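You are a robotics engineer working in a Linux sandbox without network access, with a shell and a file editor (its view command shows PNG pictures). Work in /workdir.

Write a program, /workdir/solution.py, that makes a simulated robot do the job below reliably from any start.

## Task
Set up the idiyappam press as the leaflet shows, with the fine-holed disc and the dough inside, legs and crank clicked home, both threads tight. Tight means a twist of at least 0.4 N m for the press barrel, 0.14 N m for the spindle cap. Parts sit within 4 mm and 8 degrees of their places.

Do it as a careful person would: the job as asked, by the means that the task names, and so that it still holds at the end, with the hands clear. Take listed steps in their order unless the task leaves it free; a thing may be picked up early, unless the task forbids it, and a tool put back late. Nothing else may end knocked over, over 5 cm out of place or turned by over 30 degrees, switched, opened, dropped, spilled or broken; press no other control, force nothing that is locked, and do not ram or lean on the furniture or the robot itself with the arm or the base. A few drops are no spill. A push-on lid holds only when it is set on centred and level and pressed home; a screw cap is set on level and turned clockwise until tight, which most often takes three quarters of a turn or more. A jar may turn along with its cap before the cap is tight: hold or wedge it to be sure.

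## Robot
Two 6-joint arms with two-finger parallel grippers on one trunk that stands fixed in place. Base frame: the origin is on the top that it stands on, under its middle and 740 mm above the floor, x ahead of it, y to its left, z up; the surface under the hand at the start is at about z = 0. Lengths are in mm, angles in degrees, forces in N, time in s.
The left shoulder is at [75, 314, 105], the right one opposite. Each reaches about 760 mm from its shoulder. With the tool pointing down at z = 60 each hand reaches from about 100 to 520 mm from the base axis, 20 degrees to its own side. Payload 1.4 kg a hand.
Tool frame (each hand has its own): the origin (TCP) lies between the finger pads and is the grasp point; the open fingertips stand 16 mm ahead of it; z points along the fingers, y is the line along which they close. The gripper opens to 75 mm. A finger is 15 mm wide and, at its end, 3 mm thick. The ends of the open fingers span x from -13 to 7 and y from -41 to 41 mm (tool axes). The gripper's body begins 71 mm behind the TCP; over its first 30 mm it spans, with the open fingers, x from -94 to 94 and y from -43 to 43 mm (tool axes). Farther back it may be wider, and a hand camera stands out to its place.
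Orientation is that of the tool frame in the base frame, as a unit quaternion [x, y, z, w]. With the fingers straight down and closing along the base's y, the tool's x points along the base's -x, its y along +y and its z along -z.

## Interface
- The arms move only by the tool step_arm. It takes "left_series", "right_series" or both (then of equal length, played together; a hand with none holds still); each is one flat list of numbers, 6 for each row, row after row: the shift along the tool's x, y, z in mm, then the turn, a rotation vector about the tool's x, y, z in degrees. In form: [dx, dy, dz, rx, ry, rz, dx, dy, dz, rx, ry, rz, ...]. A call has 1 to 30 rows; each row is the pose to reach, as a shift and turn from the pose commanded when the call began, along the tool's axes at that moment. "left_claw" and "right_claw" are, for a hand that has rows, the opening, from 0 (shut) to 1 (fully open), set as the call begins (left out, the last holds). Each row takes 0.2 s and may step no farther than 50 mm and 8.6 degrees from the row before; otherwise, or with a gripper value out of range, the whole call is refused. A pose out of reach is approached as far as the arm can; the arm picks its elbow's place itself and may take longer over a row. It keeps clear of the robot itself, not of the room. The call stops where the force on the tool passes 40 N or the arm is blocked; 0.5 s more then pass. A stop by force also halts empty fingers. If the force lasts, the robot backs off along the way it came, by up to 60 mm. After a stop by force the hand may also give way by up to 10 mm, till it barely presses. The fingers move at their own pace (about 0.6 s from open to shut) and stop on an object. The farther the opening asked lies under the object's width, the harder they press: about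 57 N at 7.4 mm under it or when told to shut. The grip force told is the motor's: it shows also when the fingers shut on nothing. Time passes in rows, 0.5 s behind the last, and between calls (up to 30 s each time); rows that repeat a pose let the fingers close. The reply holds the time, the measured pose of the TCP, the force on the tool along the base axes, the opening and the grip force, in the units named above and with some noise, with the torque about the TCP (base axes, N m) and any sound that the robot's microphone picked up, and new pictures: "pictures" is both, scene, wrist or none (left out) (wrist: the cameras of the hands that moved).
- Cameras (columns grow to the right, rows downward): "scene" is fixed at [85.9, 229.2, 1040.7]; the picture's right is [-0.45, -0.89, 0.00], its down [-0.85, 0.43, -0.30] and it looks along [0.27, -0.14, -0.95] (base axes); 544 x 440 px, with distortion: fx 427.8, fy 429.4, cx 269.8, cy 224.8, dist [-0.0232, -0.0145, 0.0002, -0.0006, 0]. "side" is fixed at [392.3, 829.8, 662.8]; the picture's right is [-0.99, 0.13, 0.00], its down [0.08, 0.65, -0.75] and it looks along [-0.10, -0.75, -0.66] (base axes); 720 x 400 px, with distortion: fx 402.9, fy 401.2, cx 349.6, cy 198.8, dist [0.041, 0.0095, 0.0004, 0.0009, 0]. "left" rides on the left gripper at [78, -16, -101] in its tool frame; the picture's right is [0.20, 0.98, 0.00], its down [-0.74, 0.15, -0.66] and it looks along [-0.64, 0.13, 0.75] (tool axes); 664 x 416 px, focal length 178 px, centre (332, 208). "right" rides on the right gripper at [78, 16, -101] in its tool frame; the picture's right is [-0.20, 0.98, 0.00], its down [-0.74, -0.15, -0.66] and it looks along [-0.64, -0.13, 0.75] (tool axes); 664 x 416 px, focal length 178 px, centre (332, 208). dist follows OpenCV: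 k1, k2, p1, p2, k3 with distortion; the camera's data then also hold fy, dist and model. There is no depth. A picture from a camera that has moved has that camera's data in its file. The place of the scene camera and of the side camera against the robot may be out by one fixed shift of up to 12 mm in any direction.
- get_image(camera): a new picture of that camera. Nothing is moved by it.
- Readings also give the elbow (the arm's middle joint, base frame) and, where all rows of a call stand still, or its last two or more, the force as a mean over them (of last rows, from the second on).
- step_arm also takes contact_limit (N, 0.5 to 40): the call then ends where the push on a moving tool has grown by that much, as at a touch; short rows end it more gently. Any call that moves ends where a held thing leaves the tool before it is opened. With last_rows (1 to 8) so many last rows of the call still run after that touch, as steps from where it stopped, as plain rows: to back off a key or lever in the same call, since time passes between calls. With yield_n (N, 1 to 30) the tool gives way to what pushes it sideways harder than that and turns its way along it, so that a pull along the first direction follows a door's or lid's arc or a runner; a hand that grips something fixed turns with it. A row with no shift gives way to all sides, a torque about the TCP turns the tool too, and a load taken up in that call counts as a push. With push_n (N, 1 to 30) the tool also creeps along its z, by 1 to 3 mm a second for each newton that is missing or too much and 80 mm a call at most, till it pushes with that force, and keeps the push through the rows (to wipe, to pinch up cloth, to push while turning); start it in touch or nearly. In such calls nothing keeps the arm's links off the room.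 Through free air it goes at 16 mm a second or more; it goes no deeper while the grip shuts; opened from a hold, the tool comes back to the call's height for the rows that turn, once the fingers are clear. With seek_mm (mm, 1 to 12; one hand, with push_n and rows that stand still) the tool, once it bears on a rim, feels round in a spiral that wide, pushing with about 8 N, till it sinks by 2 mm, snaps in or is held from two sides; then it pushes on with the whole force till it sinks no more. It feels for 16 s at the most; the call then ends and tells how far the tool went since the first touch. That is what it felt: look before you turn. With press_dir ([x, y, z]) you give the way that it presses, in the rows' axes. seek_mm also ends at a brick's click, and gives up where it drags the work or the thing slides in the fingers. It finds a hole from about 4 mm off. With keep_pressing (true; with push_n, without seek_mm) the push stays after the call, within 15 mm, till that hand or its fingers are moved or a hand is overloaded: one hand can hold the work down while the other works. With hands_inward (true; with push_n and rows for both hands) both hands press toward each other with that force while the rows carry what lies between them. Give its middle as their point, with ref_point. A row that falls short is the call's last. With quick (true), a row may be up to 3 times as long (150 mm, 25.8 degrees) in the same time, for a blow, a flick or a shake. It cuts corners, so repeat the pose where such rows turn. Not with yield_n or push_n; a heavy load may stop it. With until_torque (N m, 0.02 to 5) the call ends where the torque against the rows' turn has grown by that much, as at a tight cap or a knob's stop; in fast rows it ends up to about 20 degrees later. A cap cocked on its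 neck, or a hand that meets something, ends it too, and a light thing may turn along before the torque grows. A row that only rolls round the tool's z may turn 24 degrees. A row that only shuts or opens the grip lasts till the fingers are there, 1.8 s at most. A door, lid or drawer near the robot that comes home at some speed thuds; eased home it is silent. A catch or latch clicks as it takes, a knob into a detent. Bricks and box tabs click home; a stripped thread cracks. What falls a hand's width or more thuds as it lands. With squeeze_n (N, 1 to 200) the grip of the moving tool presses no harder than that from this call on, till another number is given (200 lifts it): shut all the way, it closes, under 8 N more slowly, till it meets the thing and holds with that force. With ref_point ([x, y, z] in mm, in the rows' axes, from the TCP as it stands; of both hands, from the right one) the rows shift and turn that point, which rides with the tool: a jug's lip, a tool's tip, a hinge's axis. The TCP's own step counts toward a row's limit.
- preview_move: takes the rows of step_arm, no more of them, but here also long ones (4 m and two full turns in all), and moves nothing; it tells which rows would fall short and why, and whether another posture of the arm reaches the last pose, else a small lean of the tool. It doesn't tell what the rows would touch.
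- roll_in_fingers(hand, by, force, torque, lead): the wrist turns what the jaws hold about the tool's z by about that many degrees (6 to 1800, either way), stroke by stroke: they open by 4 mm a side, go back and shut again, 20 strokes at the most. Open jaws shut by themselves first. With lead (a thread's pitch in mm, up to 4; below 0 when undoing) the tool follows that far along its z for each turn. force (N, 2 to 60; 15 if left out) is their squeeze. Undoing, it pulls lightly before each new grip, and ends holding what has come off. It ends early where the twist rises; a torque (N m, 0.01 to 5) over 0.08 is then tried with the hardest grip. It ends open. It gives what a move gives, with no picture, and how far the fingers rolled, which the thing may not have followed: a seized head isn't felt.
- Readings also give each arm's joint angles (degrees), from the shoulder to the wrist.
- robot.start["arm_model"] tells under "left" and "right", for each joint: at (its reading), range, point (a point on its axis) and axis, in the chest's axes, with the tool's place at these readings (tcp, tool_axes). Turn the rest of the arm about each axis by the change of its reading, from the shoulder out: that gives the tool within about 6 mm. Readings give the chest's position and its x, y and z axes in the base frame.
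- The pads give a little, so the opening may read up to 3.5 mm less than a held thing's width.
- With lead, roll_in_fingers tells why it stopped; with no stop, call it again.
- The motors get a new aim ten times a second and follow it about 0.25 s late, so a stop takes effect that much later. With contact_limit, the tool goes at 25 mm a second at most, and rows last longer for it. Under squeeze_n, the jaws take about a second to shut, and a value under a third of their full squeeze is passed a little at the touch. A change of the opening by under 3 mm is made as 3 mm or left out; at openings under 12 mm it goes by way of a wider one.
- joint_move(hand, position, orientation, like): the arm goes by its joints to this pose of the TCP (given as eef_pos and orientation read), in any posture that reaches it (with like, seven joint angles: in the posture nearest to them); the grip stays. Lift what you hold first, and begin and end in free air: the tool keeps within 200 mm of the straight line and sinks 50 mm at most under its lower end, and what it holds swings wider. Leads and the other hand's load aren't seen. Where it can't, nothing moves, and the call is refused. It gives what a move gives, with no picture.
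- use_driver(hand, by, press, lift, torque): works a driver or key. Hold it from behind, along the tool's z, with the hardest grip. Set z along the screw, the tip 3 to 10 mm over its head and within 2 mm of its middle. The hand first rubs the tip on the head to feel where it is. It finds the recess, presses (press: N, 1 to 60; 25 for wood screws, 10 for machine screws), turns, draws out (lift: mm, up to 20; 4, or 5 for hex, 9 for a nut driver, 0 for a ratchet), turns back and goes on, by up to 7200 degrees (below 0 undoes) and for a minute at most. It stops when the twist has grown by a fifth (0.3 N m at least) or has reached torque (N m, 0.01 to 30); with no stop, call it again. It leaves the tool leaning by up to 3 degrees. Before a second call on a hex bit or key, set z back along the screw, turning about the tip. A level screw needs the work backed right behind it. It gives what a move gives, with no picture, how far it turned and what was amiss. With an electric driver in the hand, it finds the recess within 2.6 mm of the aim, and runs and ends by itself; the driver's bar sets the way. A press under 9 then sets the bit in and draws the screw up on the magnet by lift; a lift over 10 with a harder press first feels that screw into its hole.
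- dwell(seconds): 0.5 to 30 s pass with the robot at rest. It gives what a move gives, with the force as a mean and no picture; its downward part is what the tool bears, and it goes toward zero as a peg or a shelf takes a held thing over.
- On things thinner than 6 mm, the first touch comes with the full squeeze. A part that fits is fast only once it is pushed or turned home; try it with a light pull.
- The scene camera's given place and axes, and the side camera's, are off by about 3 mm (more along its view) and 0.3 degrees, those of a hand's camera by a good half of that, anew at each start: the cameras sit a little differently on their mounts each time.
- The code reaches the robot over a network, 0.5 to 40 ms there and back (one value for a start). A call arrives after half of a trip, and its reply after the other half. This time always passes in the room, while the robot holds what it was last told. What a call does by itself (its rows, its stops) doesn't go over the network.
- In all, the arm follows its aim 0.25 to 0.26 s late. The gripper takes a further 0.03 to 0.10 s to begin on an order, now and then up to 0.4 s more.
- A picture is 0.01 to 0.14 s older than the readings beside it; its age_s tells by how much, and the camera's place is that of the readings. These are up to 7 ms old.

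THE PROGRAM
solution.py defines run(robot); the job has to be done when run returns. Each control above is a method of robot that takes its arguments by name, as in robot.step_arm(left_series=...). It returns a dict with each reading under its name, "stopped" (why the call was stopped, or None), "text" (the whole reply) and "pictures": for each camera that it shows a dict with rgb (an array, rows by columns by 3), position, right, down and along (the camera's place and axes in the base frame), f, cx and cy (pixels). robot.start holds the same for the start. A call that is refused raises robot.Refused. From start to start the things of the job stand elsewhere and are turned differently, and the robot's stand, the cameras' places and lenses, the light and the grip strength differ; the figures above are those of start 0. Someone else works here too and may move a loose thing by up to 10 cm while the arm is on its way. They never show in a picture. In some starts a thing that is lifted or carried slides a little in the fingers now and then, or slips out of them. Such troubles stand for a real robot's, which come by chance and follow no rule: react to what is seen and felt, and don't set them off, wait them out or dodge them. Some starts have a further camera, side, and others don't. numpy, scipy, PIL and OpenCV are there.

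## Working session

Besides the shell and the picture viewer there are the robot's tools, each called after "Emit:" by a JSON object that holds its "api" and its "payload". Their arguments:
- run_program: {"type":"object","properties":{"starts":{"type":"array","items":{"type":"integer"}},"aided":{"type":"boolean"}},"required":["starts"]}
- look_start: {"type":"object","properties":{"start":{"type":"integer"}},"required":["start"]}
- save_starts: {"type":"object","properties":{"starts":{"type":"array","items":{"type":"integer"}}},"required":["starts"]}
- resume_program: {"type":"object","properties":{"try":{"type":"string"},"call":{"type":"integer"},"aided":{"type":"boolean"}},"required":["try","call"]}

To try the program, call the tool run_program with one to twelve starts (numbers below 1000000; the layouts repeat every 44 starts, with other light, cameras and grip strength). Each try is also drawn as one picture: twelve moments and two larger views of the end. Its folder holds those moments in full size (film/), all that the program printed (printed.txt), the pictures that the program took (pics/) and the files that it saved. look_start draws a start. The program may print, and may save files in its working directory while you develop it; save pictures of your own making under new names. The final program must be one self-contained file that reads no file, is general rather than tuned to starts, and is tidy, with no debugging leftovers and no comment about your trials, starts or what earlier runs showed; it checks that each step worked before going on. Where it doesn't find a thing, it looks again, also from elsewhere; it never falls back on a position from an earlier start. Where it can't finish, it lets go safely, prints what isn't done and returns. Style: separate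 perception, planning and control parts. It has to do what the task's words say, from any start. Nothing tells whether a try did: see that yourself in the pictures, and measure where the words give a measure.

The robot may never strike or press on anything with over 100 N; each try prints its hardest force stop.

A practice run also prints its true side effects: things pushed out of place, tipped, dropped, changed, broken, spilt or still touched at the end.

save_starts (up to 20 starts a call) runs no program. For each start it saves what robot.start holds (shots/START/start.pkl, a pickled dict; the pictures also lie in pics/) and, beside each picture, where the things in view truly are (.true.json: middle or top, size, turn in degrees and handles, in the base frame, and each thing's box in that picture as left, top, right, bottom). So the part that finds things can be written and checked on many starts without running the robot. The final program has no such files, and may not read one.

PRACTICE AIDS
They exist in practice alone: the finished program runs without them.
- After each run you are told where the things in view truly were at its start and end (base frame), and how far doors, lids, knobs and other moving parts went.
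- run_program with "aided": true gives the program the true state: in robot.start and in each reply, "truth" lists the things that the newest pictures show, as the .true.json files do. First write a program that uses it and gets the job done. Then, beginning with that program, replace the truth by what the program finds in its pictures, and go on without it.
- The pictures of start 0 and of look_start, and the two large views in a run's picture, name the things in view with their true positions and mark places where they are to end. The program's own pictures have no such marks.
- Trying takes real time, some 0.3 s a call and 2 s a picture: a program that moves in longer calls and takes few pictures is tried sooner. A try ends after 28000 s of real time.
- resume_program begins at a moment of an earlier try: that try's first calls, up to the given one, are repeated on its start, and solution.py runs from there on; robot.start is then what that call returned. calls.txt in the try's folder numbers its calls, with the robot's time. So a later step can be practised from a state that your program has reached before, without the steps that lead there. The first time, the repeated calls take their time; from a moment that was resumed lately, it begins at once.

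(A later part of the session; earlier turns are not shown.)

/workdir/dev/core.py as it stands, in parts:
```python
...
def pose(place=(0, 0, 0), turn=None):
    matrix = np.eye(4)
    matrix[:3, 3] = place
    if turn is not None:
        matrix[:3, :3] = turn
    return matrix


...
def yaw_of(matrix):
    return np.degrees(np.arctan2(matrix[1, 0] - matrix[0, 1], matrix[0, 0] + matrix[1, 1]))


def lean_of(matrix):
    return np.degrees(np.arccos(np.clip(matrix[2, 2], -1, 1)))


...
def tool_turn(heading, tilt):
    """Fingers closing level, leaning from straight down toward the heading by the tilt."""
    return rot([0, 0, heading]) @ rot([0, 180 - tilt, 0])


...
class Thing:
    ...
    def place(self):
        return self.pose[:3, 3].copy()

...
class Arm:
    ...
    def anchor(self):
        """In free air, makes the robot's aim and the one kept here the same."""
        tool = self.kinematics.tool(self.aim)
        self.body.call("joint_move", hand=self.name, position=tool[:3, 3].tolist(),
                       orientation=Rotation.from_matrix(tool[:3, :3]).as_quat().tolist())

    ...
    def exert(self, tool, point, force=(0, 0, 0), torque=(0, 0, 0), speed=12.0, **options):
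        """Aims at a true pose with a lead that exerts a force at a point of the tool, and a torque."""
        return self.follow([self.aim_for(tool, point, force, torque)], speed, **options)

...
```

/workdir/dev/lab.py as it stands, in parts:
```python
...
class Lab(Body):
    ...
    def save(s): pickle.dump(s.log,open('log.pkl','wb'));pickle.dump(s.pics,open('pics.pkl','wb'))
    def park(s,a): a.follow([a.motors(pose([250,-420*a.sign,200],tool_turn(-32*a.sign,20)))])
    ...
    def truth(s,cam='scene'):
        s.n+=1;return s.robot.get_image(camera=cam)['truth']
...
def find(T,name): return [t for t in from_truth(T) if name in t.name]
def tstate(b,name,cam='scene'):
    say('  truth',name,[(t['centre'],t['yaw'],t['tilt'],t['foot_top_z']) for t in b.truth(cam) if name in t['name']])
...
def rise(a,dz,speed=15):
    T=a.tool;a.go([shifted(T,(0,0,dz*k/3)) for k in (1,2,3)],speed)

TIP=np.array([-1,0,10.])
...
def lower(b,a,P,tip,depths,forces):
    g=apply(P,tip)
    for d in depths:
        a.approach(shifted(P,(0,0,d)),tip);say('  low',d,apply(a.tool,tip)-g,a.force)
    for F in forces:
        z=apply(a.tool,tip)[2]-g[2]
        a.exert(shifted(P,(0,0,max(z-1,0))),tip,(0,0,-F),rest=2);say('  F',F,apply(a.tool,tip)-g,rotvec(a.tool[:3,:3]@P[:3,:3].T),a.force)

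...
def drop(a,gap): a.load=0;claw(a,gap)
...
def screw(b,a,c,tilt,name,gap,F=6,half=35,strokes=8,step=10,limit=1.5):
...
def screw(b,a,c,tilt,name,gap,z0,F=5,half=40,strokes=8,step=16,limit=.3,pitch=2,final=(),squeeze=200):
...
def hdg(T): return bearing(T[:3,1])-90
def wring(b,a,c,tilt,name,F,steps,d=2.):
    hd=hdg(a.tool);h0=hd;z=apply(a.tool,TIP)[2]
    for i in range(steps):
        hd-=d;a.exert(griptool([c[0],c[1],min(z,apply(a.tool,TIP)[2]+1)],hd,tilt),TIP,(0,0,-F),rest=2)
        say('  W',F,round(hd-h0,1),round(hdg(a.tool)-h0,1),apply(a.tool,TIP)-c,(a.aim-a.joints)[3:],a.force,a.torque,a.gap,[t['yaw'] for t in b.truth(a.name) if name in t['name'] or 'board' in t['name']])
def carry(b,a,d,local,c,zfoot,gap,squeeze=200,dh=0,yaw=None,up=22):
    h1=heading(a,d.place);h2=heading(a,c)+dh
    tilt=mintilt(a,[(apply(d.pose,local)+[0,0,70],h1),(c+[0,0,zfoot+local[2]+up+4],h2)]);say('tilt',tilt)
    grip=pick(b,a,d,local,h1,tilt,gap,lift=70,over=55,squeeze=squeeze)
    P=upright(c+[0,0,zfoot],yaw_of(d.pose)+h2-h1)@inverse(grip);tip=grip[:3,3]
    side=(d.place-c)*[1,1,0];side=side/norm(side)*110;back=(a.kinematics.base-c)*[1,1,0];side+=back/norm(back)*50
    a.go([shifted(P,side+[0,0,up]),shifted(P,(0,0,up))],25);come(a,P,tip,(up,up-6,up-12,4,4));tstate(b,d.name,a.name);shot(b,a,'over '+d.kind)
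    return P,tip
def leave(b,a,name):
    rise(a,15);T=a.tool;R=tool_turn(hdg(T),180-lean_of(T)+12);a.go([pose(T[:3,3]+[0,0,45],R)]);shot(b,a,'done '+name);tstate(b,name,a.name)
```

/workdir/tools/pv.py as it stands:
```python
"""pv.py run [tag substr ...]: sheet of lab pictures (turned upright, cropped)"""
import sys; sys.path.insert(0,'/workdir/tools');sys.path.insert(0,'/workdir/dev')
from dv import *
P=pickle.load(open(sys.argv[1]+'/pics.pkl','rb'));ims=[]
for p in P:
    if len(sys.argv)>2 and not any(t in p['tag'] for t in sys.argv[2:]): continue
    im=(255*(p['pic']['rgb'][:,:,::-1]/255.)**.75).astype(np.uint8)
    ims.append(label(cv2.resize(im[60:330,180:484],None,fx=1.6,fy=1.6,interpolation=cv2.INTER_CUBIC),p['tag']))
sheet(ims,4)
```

View /workdir/tmp/a.png

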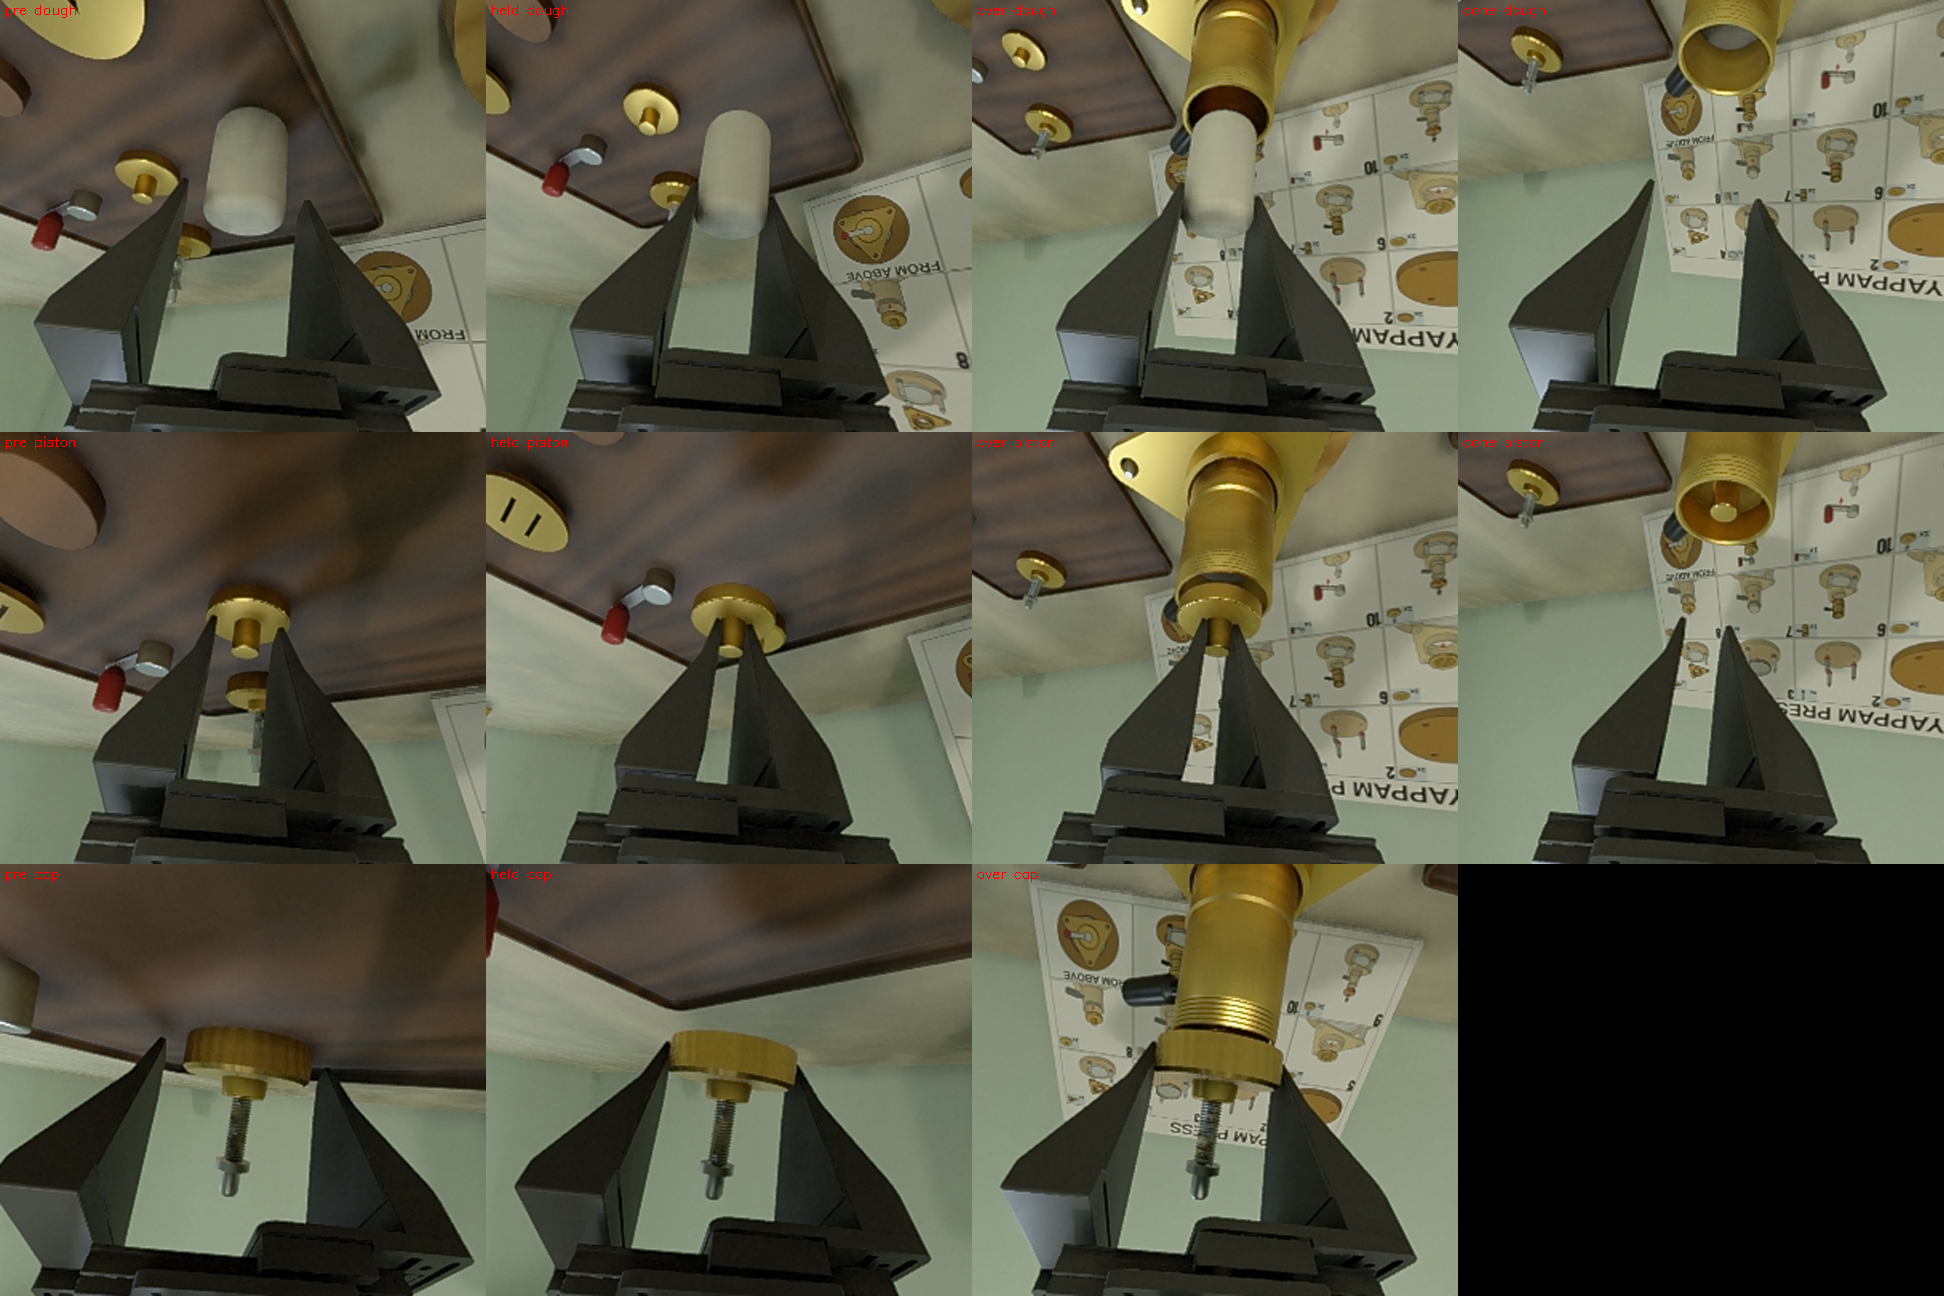

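```bash
cd /workdir && export OMP_NUM_THREADS=1 && cat > solution.py <<'E'
import sys; sys.path.insert(0,'/workdir/dev')
from lab import *
def run(robot):
    b=Lab(robot)
    b.R.anchor()
    try: job(b)
    finally: b.save()
def job(b):
    a=b.L;a.aim=pickle.load(open('/workdir/runs/017_start0/log.pkl','rb'))[-1][3]['left'][0]
    a.exert(a.tool,TIP);drop(a,75);T=a.tool;a.go([T@pose((0,0,-40)),T@pose((0,0,-80))])
    T=b.truth();board=find(T,'board')[0];c=board.place*[1,1,0];by=yaw_of(board.pose)
    screw(b,a,c,24,'cap',75,183.5,F=4,strokes=16,half=48,step=16,limit=.25)
    wring(b,a,c,180-lean_of(a.tool),'cap',6,3,1.5);a.exert(a.tool,TIP);drop(a,75);tstate(b,'cap',a.name);rise(a,20)
    T=a.tool;a.go([pose(T[:3,3]+[0,0,60],tool_turn(hdg(T),45))]);b.park(a)
    a=b.R;T=b.truth();cap=find(T,'cap')[0];c=cap.place*[1,1,0];d=find(T,'crank')[0]
    P,tip=carry(b,a,d,(0,0,10),c,cap.place[2]+70,45,up=16)
    lower(b,a,P,tip,(0,-3,-6,-9),(2,5,8,12,16,20,24,3));tstate(b,'crank',a.name);drop(a,45);leave(b,a,'crank');b.park(a)
E
```

```text
(no output)
```

Emit:
{"api": "resume_program", "payload": {"try": "017_start0", "call": 626, "aided": true}}

```text
start 0: the program ran to its end; ended at 1035 s after 198 calls; force stops 0; side effects: none; picture: runs/018_start0/film.png
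truly, at the start (base frame, mm): round press board middle [360.0, 74.0, 10.0], turned -86.0 degrees; noodle dish middle [302.0, 459.0, 14.0], turned -96.0 degrees; three-cornered bracket middle [291.0, 306.0, 15.0], turned -96.0 degrees; fine-holed disc middle [254.0, -168.0, 16.0], turned -98.0 degrees; rice dough roll middle [355.0, -92.0, 31.0], turned -98.0 degrees; brass piston middle [339.0, -169.0, 16.0], turned -98.0 degrees; press leg middle [441.0, 464.0, 54.0], turned -96.0 degrees; press leg middle [435.0, 410.0, 54.0], turned -96.0 degrees; press leg middle [430.0, 355.0, 54.0], turned -96.0 degrees; press barrel middle [436.0, -128.0, 44.0], turned -98.0 degrees; spindle cap middle [420.0, -241.0, 39.0], turned -98.0 degrees; press crank middle [325.0, -275.0, 23.0], turned -98.0 degrees; dark tray middle [340.0, -199.0, 7.0], turned -98.0 degrees; slotted disc middle [243.0, -247.0, 16.0], turned -98.0 degrees; dark tray middle [333.0, 370.0, 10.0], turned -96.0 degrees; star-holed disc middle [264.0, -88.0, 16.0], turned -98.0 degrees
truly, at the end (base frame, mm): round press board middle [359.0, 75.0, 10.0], turned -93.0 degrees; noodle dish middle [362.0, 73.0, 30.0], turned -165.0 degrees; three-cornered bracket middle [374.0, 74.0, 101.0], turned -93.0 degrees; press leg middle [331.0, 130.0, 54.0], turned -158.0 degrees; press leg middle [421.0, 72.0, 54.0], turned -150.0 degrees; press leg middle [325.0, 22.0, 54.0], turned -156.0 degrees; press barrel middle [369.0, 56.0, 139.0], turned -60.0 degrees; spindle cap middle [358.0, 74.0, 204.0], turned -46.0 degrees; press crank middle [372.0, 51.0, 247.0], turned -59.0 degrees; dark tray middle [333.0, 370.0, 10.0], turned -96.0 degrees; slotted disc middle [243.0, -247.0, 16.0], turned -98.0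 degrees; dark tray middle [340.0, -199.0, 7.0], turned -98.0 degrees; star-holed disc middle [264.0, -88.0, 16.0], turned -98.0 degrees
```

```bash
cd /workdir && cat $(ls -d runs/* | tail -1)/out.txt | cut -c1-170; python tools/pv.py $(ls -d runs/* | tail -1)
```

```text
  claw 75 74.9
tilt 26
  regrip [  1.15  -0.51 181.8 ] 9
  claw 0 57.5
  s 0 32 1.8 [  0.71   0.59 181.16] [0.81 1.03 1.07] [ 2.3 -2.   6.4] [-0.24 -0.11  0.12]
  s 0 16 1.9 [  0.52   0.25 181.06] [1.08 0.99 1.16] [ 0.9 -1.4  5.9] [-0.23  0.    0.15]
  s 0 0 1.4 [  0.66   0.18 180.92] [1.59 0.56 0.79] [ 1.4 -1.9  6.2] [0.11 0.06 0.07]
  s 0 -16 1.4 [  0.02  -0.57 180.71] [2.26 0.29 1.05] [-3.6  1.2  1.3] [-0.08  0.17  0.09]
  s 0 -32 0.9 [ -0.09  -0.76 180.66] [ 2.07 -0.22  0.86] [-3.1  0.3  1. ] [0.06 0.11 0.1 ]
  s 0 -48 0.9 [ -0.55  -1.63 180.47] [ 1.77 -0.35  0.93] [-5.5  1.2  0.3] [-0.12 -0.03  0.03]
  claw 75 74.9
  regrip [ -0.1   -0.21 181.09] 21
  claw 0 57.2
  s 1 32 1.7 [ -0.6    0.18 180.74] [0.74 1.03 0.8 ] [ 2.1 -2.2  7.5] [-0.17 -0.03  0.05]
  s 1 16 1.6 [ -0.46   0.42 180.71] [1.19 0.87 0.65] [-0.8 -1.8  5.9] [-0.13 -0.19  0.1 ]
  s 1 0 1.7 [ -0.38   0.41 180.35] [1.29 0.74 0.77] [ 2.3 -2.   7. ] [0.   0.15 0.09]
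  s 1 -16 1.5 [ -0.61   0.04 180.4 ] [1.89 0.43 0.81] [-2.9  1.9  1.5] [-0.12  0.02  0.08]
  s 1 -32 1.2 [ -0.68  -0.23 180.28] [1.95 0.   0.67] [-5.2  1.5  0.6] [-0.09 -0.07  0.12]
  s 1 -48 1.3 [ -0.84  -0.43 180.23] [ 1.7  -0.08  1.04] [-3.7  1.4  0.2] [-0.18  0.14  0.07]
  claw 75 74.9
  regrip [ -0.6    0.42 181.63] 33
  claw 0 57.2
  s 2 32 1.5 [ -0.01   1.01 180.66] [0.8  0.79 1.02] [ 3.5 -2.2  6.9] [-0.27 -0.11  0.11]
  s 2 16 1.5 [ -0.59   0.09 180.57] [1.07 0.78 1.07] [ 2.2 -1.1  6.8] [-0.2   0.1   0.08]
  s 2 0 1.0 [ -0.28   0.49 180.63] [1.47 0.41 0.71] [ 3.2 -2.7  7. ] [-0.01  0.09  0.1 ]
  s 2 -16 1.1 [  0.1    0.72 180.35] [1.91 0.12 0.76] [-2.7  1.4  1.2] [-0.03 -0.04  0.1 ]
  s 2 -32 0.7 [ -0.51  -0.54 180.21] [ 1.95 -0.21  0.82] [-3.7  1.4  1.1] [-0.17 -0.12  0.13]
  s 2 -48 1.3 [ -0.64  -0.19 180.06] [ 1.95 -0.35  1.29] [-3.5  0.2  0.8] [0.02 0.18 0.05]
  claw 75 74.9
  regrip [  0.4   -0.41 180.96] 45
  claw 0 57.5
  s 3 32 1.7 [ -0.15   0.41 180.95] [0.69 0.98 0.68] [ 1.5 -2.1  7.3] [-0.13 -0.2   0.08]
  s 3 16 1.6 [ -0.04   0.39 180.86] [1.04 0.86 0.65] [ 2.8 -3.4  8.1] [0.04 0.12 0.1 ]
  s 3 0 1.8 [ -0.18  -0.06 180.58] [1.42 0.82 0.89] [ 3.7 -3.3  7.7] [-0.01  0.2   0.11]
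  s 3 -16 1.4 [ -0.43  -0.3  180.53] [2.13 0.33 0.71] [-2.1  1.1  1.5] [0.11 0.04 0.1 ]
  s 3 -32 1.0 [ -0.49  -0.27 180.49] [ 2.   -0.12  0.63] [-4.9  1.2 -0.2] [-0.03  0.03  0.14]
  s 3 -48 1.0 [ -0.76  -0.8  180.26] [ 1.64 -0.19  0.85] [-1.6 -0.6  2.5] [-0.02 -0.05  0.11]
  claw 75 74.9
  regrip [ -0.16   0.49 181.13] 57
  claw 0 57.2
  s 4 32 1.2 [  0.37   1.2  181.04] [0.76 0.62 0.73] [ 2.  -3.5  7.8] [-0.09  0.16  0.11]
  s 4 16 0.9 [  0.63   1.12 180.96] [1.27 0.45 0.44] [ 2.  -2.8  7.2] [-0.03  0.12  0.07]
  s 4 0 0.9 [  0.01   0.16 180.63] [0.96 0.36 0.7 ] [ 2.3 -2.7  7.1] [-0.09  0.06  0.07]
  s 4 -16 0.9 [ -0.5   -0.39 180.65] [1.75 0.14 0.87] [-0.4  0.2  3. ] [-0.03  0.25  0.07]
  s 4 -32 1.1 [ -0.42  -0.27 180.85] [ 2.19 -0.19  1.26] [-2.6  0.7  0.8] [-0.1   0.07  0.09]
  s 4 -48 0.9 [ -0.9   -1.14 180.44] [ 1.72 -0.29  1.26] [-3.5  0.   0.4] [-0.03  0.1   0.13]
  claw 75 74.9
  regrip [  0.27  -0.11 180.01] 69
  claw 0 57.5
  s 5 32 1.5 [  0.84   0.9  179.22] [0.7  0.79 0.9 ] [ 1.3 -0.7  6.3] [-0.21 -0.07  0.09]
  s 5 16 1.4 [  0.57   0.35 178.83] [1.22 0.7  0.73] [-3.   1.6  1.3] [-0.22 -0.19  0.14]
  s 5 0 0.9 [  0.15  -0.17 178.78] [1.28 0.34 0.49] [ 2.9 -3.4  7.2] [0.09 0.15 0.07]
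  s 5 -16 1.0 [ -0.1   -0.42 178.65] [2.01 0.13 0.69] [-4.3  2.1  0.7] [-0.03  0.14  0.08]
  s 5 -32 1.4 [ -0.8   -1.26 178.63] [ 2.31 -0.02  1.22] [-2.3  1.6  1.7] [-0.23  0.19  0.12]
  s 5 -48 0.8 [ -1.31  -1.55 178.58] [ 1.85 -0.47  1.03] [-3.2  0.8  1.5] [0.08 0.23 0.06]
  claw 75 74.9
  regrip [ -0.08   0.28 179.23] 81
  claw 0 57.2
  s 6 32 1.5 [  0.17   0.53 179.99] [0.62 0.83 1.09] [ 3.  -2.4  7.1] [-0.08  0.1   0.11]
  s 6 16 1.2 [  0.83   1.11 179.86] [0.9  0.5  0.55] [ 2.4 -2.6  6.2] [-0.15 -0.07  0.11]
  s 6 0 0.9 [ -0.04  -0.07 179.92] [0.93 0.35 0.6 ] [ 2.5 -1.8  6.3] [-0.09  0.    0.1 ]
  s 6 -16 1.1 [ -0.32  -0.51 179.65] [1.78 0.24 0.87] [-2.6  1.1  1.3] [-0.09  0.12  0.07]
  s 6 -32 0.8 [ -0.55  -0.9  179.53] [ 2.27 -0.33  0.87] [-3.2 -0.4  1. ] [0.05 0.18 0.12]
  s 6 -48 0.8 [ -1.11  -1.47 179.33] [ 1.76 -0.39  1.12] [-2.3  0.9  1.2] [0.03 0.15 0.07]
  claw 75 74.9
  regrip [ -1.02   0.77 178.95] 93
  claw 0 57.2
  s 7 32 1.2 [ -0.95   0.79 178.72] [0.58 0.63 0.89] [ 2.2 -2.8  6.9] [-0.19 -0.04  0.11]
  s 7 16 0.9 [ -0.65   1.22 178.66] [0.82 0.37 0.53] [-0.1 -1.3  5.6] [-0.09 -0.15  0.11]
  s 7 0 1.2 [ -1.44   0.33 178.52] [0.94 0.52 0.9 ] [ 3.2 -1.4  6.8] [-0.15  0.19  0.05]
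  s 7 -16 1.0 [ -1.47   0.34 178.46] [1.73 0.19 0.75] [-1.6  1.1  1.9] [0.   0.14 0.09]
  s 7 -32 0.9 [ -1.52  -0.16 178.32] [ 1.75 -0.03  0.95] [-4.2  1.9  0.5] [-0.11  0.04  0.1 ]
  s 7 -48 0.7 [ -1.46  -0.19 178.21] [ 1.49 -0.27  0.88] [-3.2  0.1  2.1] [0.05 0.24 0.04]
  claw 75 74.9
  regrip [ -0.04   0.01 178.98] 105
  claw 0 57.2
  s 8 32 1.2 [  0.25   0.28 178.94] [0.9  0.75 0.97] [ 3.2 -2.6  7.5] [-0.26  0.05  0.1 ]
  s 8 16 1.0 [  0.32   0.06 178.82] [1.33 0.57 0.84] [ 2.  -3.5  6.8] [-0.26 -0.05  0.07]
  s 8 0 0.6 [ -0.39  -0.83 178.66] [1.14 0.28 0.7 ] [ 4.3 -3.7  9.9] [-0.05  0.25  0.19]
  s 8 -16 0.6 [ -0.3   -0.64 178.59] [ 1.98 -0.    0.69] [-1.2 -0.3  1.4] [-0.06  0.15  0.14]
  s 8 -32 0.7 [ -0.63  -0.85 178.32] [ 2.18 -0.32  0.96] [-2.8  0.9  0.5] [-0.02  0.12  0.07]
  s 8 -48 0.9 [ -1.27  -1.73 178.23] [ 1.77 -0.37  1.22] [-2.4  1.2  0.8] [-0.05  0.25  0.08]
  claw 75 74.9
  regrip [ -0.12   0.93 179.64] 117
  claw 0 57.5
  s 9 32 0.9 [  0.85   1.61 179.47] [1.1  0.55 0.8 ] [ 3.4 -3.9  8.8] [-0.31  0.09  0.14]
  s 9 16 0.8 [  0.33   0.75 179.34] [1.3  0.38 0.83] [ 2.3 -2.2  7.7] [0.   0.18 0.09]
  s 9 0 0.4 [  0.28   0.55 179.15] [1.06 0.06 0.52] [ 2.4 -2.8  6.2] [-0.19  0.08  0.12]
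  s 9 -16 0.6 [ -0.8   -0.71 179.08] [1.88 0.03 0.86] [-0.7  0.   1.8] [-0.16  0.24  0.07]
  s 9 -32 0.5 [ -0.25  -0.36 179.02] [ 1.97 -0.41  0.96] [-3.6  0.   1. ] [-0.06  0.22  0.09]
  s 9 -48 0.7 [ -0.64  -0.55 178.85] [ 1.65 -0.56  1.03] [ 0.2 -1.7  4.5] [0.04 0.27 0.15]
  claw 75 74.9
  regrip [ -0.78   0.05 177.63] 129
  claw 0 57.2
  s 10 32 0.7 [ -0.71  -0.19 177.64] [1.04 0.61 0.73] [ 3.  -2.6  7.8] [-0.3   0.02  0.07]
  s 10 16 0.6 [ -0.53   0.24 177.51] [1.14 0.32 0.44] [ 0.  -0.1  4.5] [-0.2  -0.03  0.03]
  s 10 0 0.3 [  0.1    0.89 177.35] [1.03 0.02 0.36] [ 2.  -3.1  7.2] [0.08 0.13 0.14]
  s 10 -16 0.3 [ -0.57  -0.18 177.  ] [ 1.92 -0.09  0.73] [-1.  -0.1  3.2] [-0.05  0.2   0.08]
  s 10 -32 0.9 [ -1.61  -1.12 177.25] [ 1.89 -0.09  1.26] [-3.7  1.5  1. ] [-0.08  0.24  0.09]
  s 10 -48 0.8 [ -0.98  -0.1  177.1 ] [ 1.82 -0.57  1.12] [-3.1  0.9  0.3] [0.09 0.22 0.05]
  claw 75 74.9
  regrip [ -0.07   1.3  177.73] 141
  claw 0 56.9
  s 11 32 1.0 [  0.59   0.71 177.99] [1.01 0.62 1.05] [ 2.  -1.6  8.2] [-0.3  -0.11  0.16]
  s 11 16 1.7 [  0.44   0.09 177.89] [1.33 0.87 1.79] [ 2.6 -2.1  7.2] [-0.13  0.01  0.28]
  truth cap [([358.0, 75.0, 204.0], -44.0, 0, [169.0, 239.0])]
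  truth board [([359.0, 75.0, 10.0], -93.0, 0, [0.0, 20.0])]
  W 6 -1.5 0.1 [  0.49   0.45 177.66] [2.14 0.8  1.42] [ 0.4 -2.2  7.6] [-0.01 -0.08  0.23] 56.9 [-93.0, -44.0]
  W 6 -3.0 -1.0 [  0.31   0.1  177.58] [2.08 0.99 1.89] [ 1.5 -2.   9.1] [-0.12 -0.07  0.29] 56.9 [-93.0, -45.0]
  W 6 -4.5 -2.4 [  0.25   0.06 177.6 ] [1.99 1.07 1.98] [ 1.8 -3.   8.9] [-0.14 -0.11  0.26] 56.9 [-93.0, -46.0]
  claw 75 74.9
  truth cap [([358.0, 75.0, 204.0], -46.0, 0, [169.0, 239.0])]
tilt 39
PICK press crank 159
  at [1.71 0.99 2.32]
  claw 0 20.5
  weigh [0.15 0.03 0.07] [ 0.01 -0.4   0.62  0.59  0.05  0.01]
  truth press crank [([326.0, -275.0, 96.0], -99.0, 1, [77.0, 115.0])]
  expect [ 333.47 -246.91   77.09] 0.66
  come 16 [ 0.88 -1.86  3.74] [ 0.45 -0.36  0.17] [ 0.17  0.37 -0.42 -0.18  0.23  0.3 ]
  come 10 [ 0.46 -0.61 -2.21] [-0.39  0.26  0.35] [ 0.25 -1.07  0.47 -1.15  0.22  0.35]
  come 4 [ 0.3   0.52 -1.13] [-0.33  0.27  0.42] [ 0.23 -1.77  1.61 -1.88  0.24  0.31]
  come 4 [0.01 0.52 0.06] [-0.03  0.    0.43] [ 0.19 -1.66  1.34 -1.7   0.2   0.29]
  come 4 [0.27 0.4  0.84] [ 0.4  -0.33  0.41] [-0.17 -0.66 -0.35 -0.55  0.21  0.29]
  truth press crank [([371.0, 50.0, 263.0], -58.0, 0, [243.0, 282.0])]
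  low 0 [1.14 2.09 2.91] [3.7 5.5 6.3]
  low -3 [ 1.4   1.93 -3.51] [2.8 6.3 4. ]
  low -6 [ 1.15  2.08 -3.63] [1.3 2.8 1.3]
  low -9 [ 1.09  1.86 -5.07] [-0.5 -0.7 -1.8]
  F 2 [ 1.51  1.54 -4.89] [-0.18  0.31  0.3 ] [-2.  -2.5 -5. ]
  F 5 [ 1.39  1.19 -8.58] [-0.63  0.77  0.18] [-0.6 -0.3  0.6]
  F 8 [ -0.6    1.74 -12.06] [-1.23  1.26  0.4 ] [-1.7 -2.1 -0.2]
  F 12 [ -0.91   0.69 -13.62] [-1.62  1.37  0.42] [3.  3.5 9.6]
  F 16 [ -2.66   0.65 -14.96] [-1.81  1.53  0.59] [ 1.5  0.2 11.7]
  F 20 [ -2.73   0.32 -16.13] [-2.07  1.7   0.54] [ 0.3  0.1 13.4]
  F 24 [ -3.25  -0.36 -18.82] [-2.49  2.08  0.67] [-2.5 -3.1 14.6]
  F 3 [  1.69   0.76 -11.2 ] [-1.26  0.86  0.12] [-0.3  1.1 -1. ]
  truth crank [([372.0, 51.0, 247.0], -58.0, 0, [228.0, 266.0])]
  claw 45 44.5
  truth crank [([372.0, 51.0, 247.0], -59.0, 0, [228.0, 266.0])]
```

```bash
cd /workdir; ls; ls src dev tools runs tmp; wc -l src/* dev/*.py tools/*.py
```

```text
dev
pics
runs
shots
solution.py
src
start0
tmp
tools
dev:
__pycache__
base0.py
base1.py
base2.py
core.py
e1.py
kin.py
lab.py

runs:
002_start1
003_start0
004_start0
004_start3
005_start0
006_start0
007_start0
008_start0
009_start0
010_start0
011_start0
012_start0
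013_start0
014_start0
015_start0
016_start0
017_start0
018_start0

src:
s00_head.py
s10_geom.py
s20_models.py
s30_vision.py
s50_control.py

tmp:
a.png
b.png
c.py
c2.py
c3.py
c4.py
c5.py
c6.py
c7.py
cal0.pkl
cal3.pkl
k.py
k2.py
k3.py
o1
o2
v.py

tools:
__pycache__
build.py
crop.py
dv.py
kinfit.py
ortho.py
pv.py
sfm.py
shapefit.py
truth.py
    12 src/s00_head.py
   142 src/s10_geom.py
   183 src/s20_models.py
   232 src/s30_vision.py
   158 src/s50_control.py
    34 dev/base0.py
    55 dev/base1.py
    87 dev/base2.py
   735 dev/core.py
    39 dev/e1.py
    42 dev/kin.py
   123 dev/lab.py
     6 tools/build.py
    10 tools/crop.py
    49 tools/dv.py
    52 tools/kinfit.py
    21 tools/ortho.py
     9 tools/pv.py
    81 tools/sfm.py
    45 tools/shapefit.py
     7 tools/truth.py
  2122 total
```

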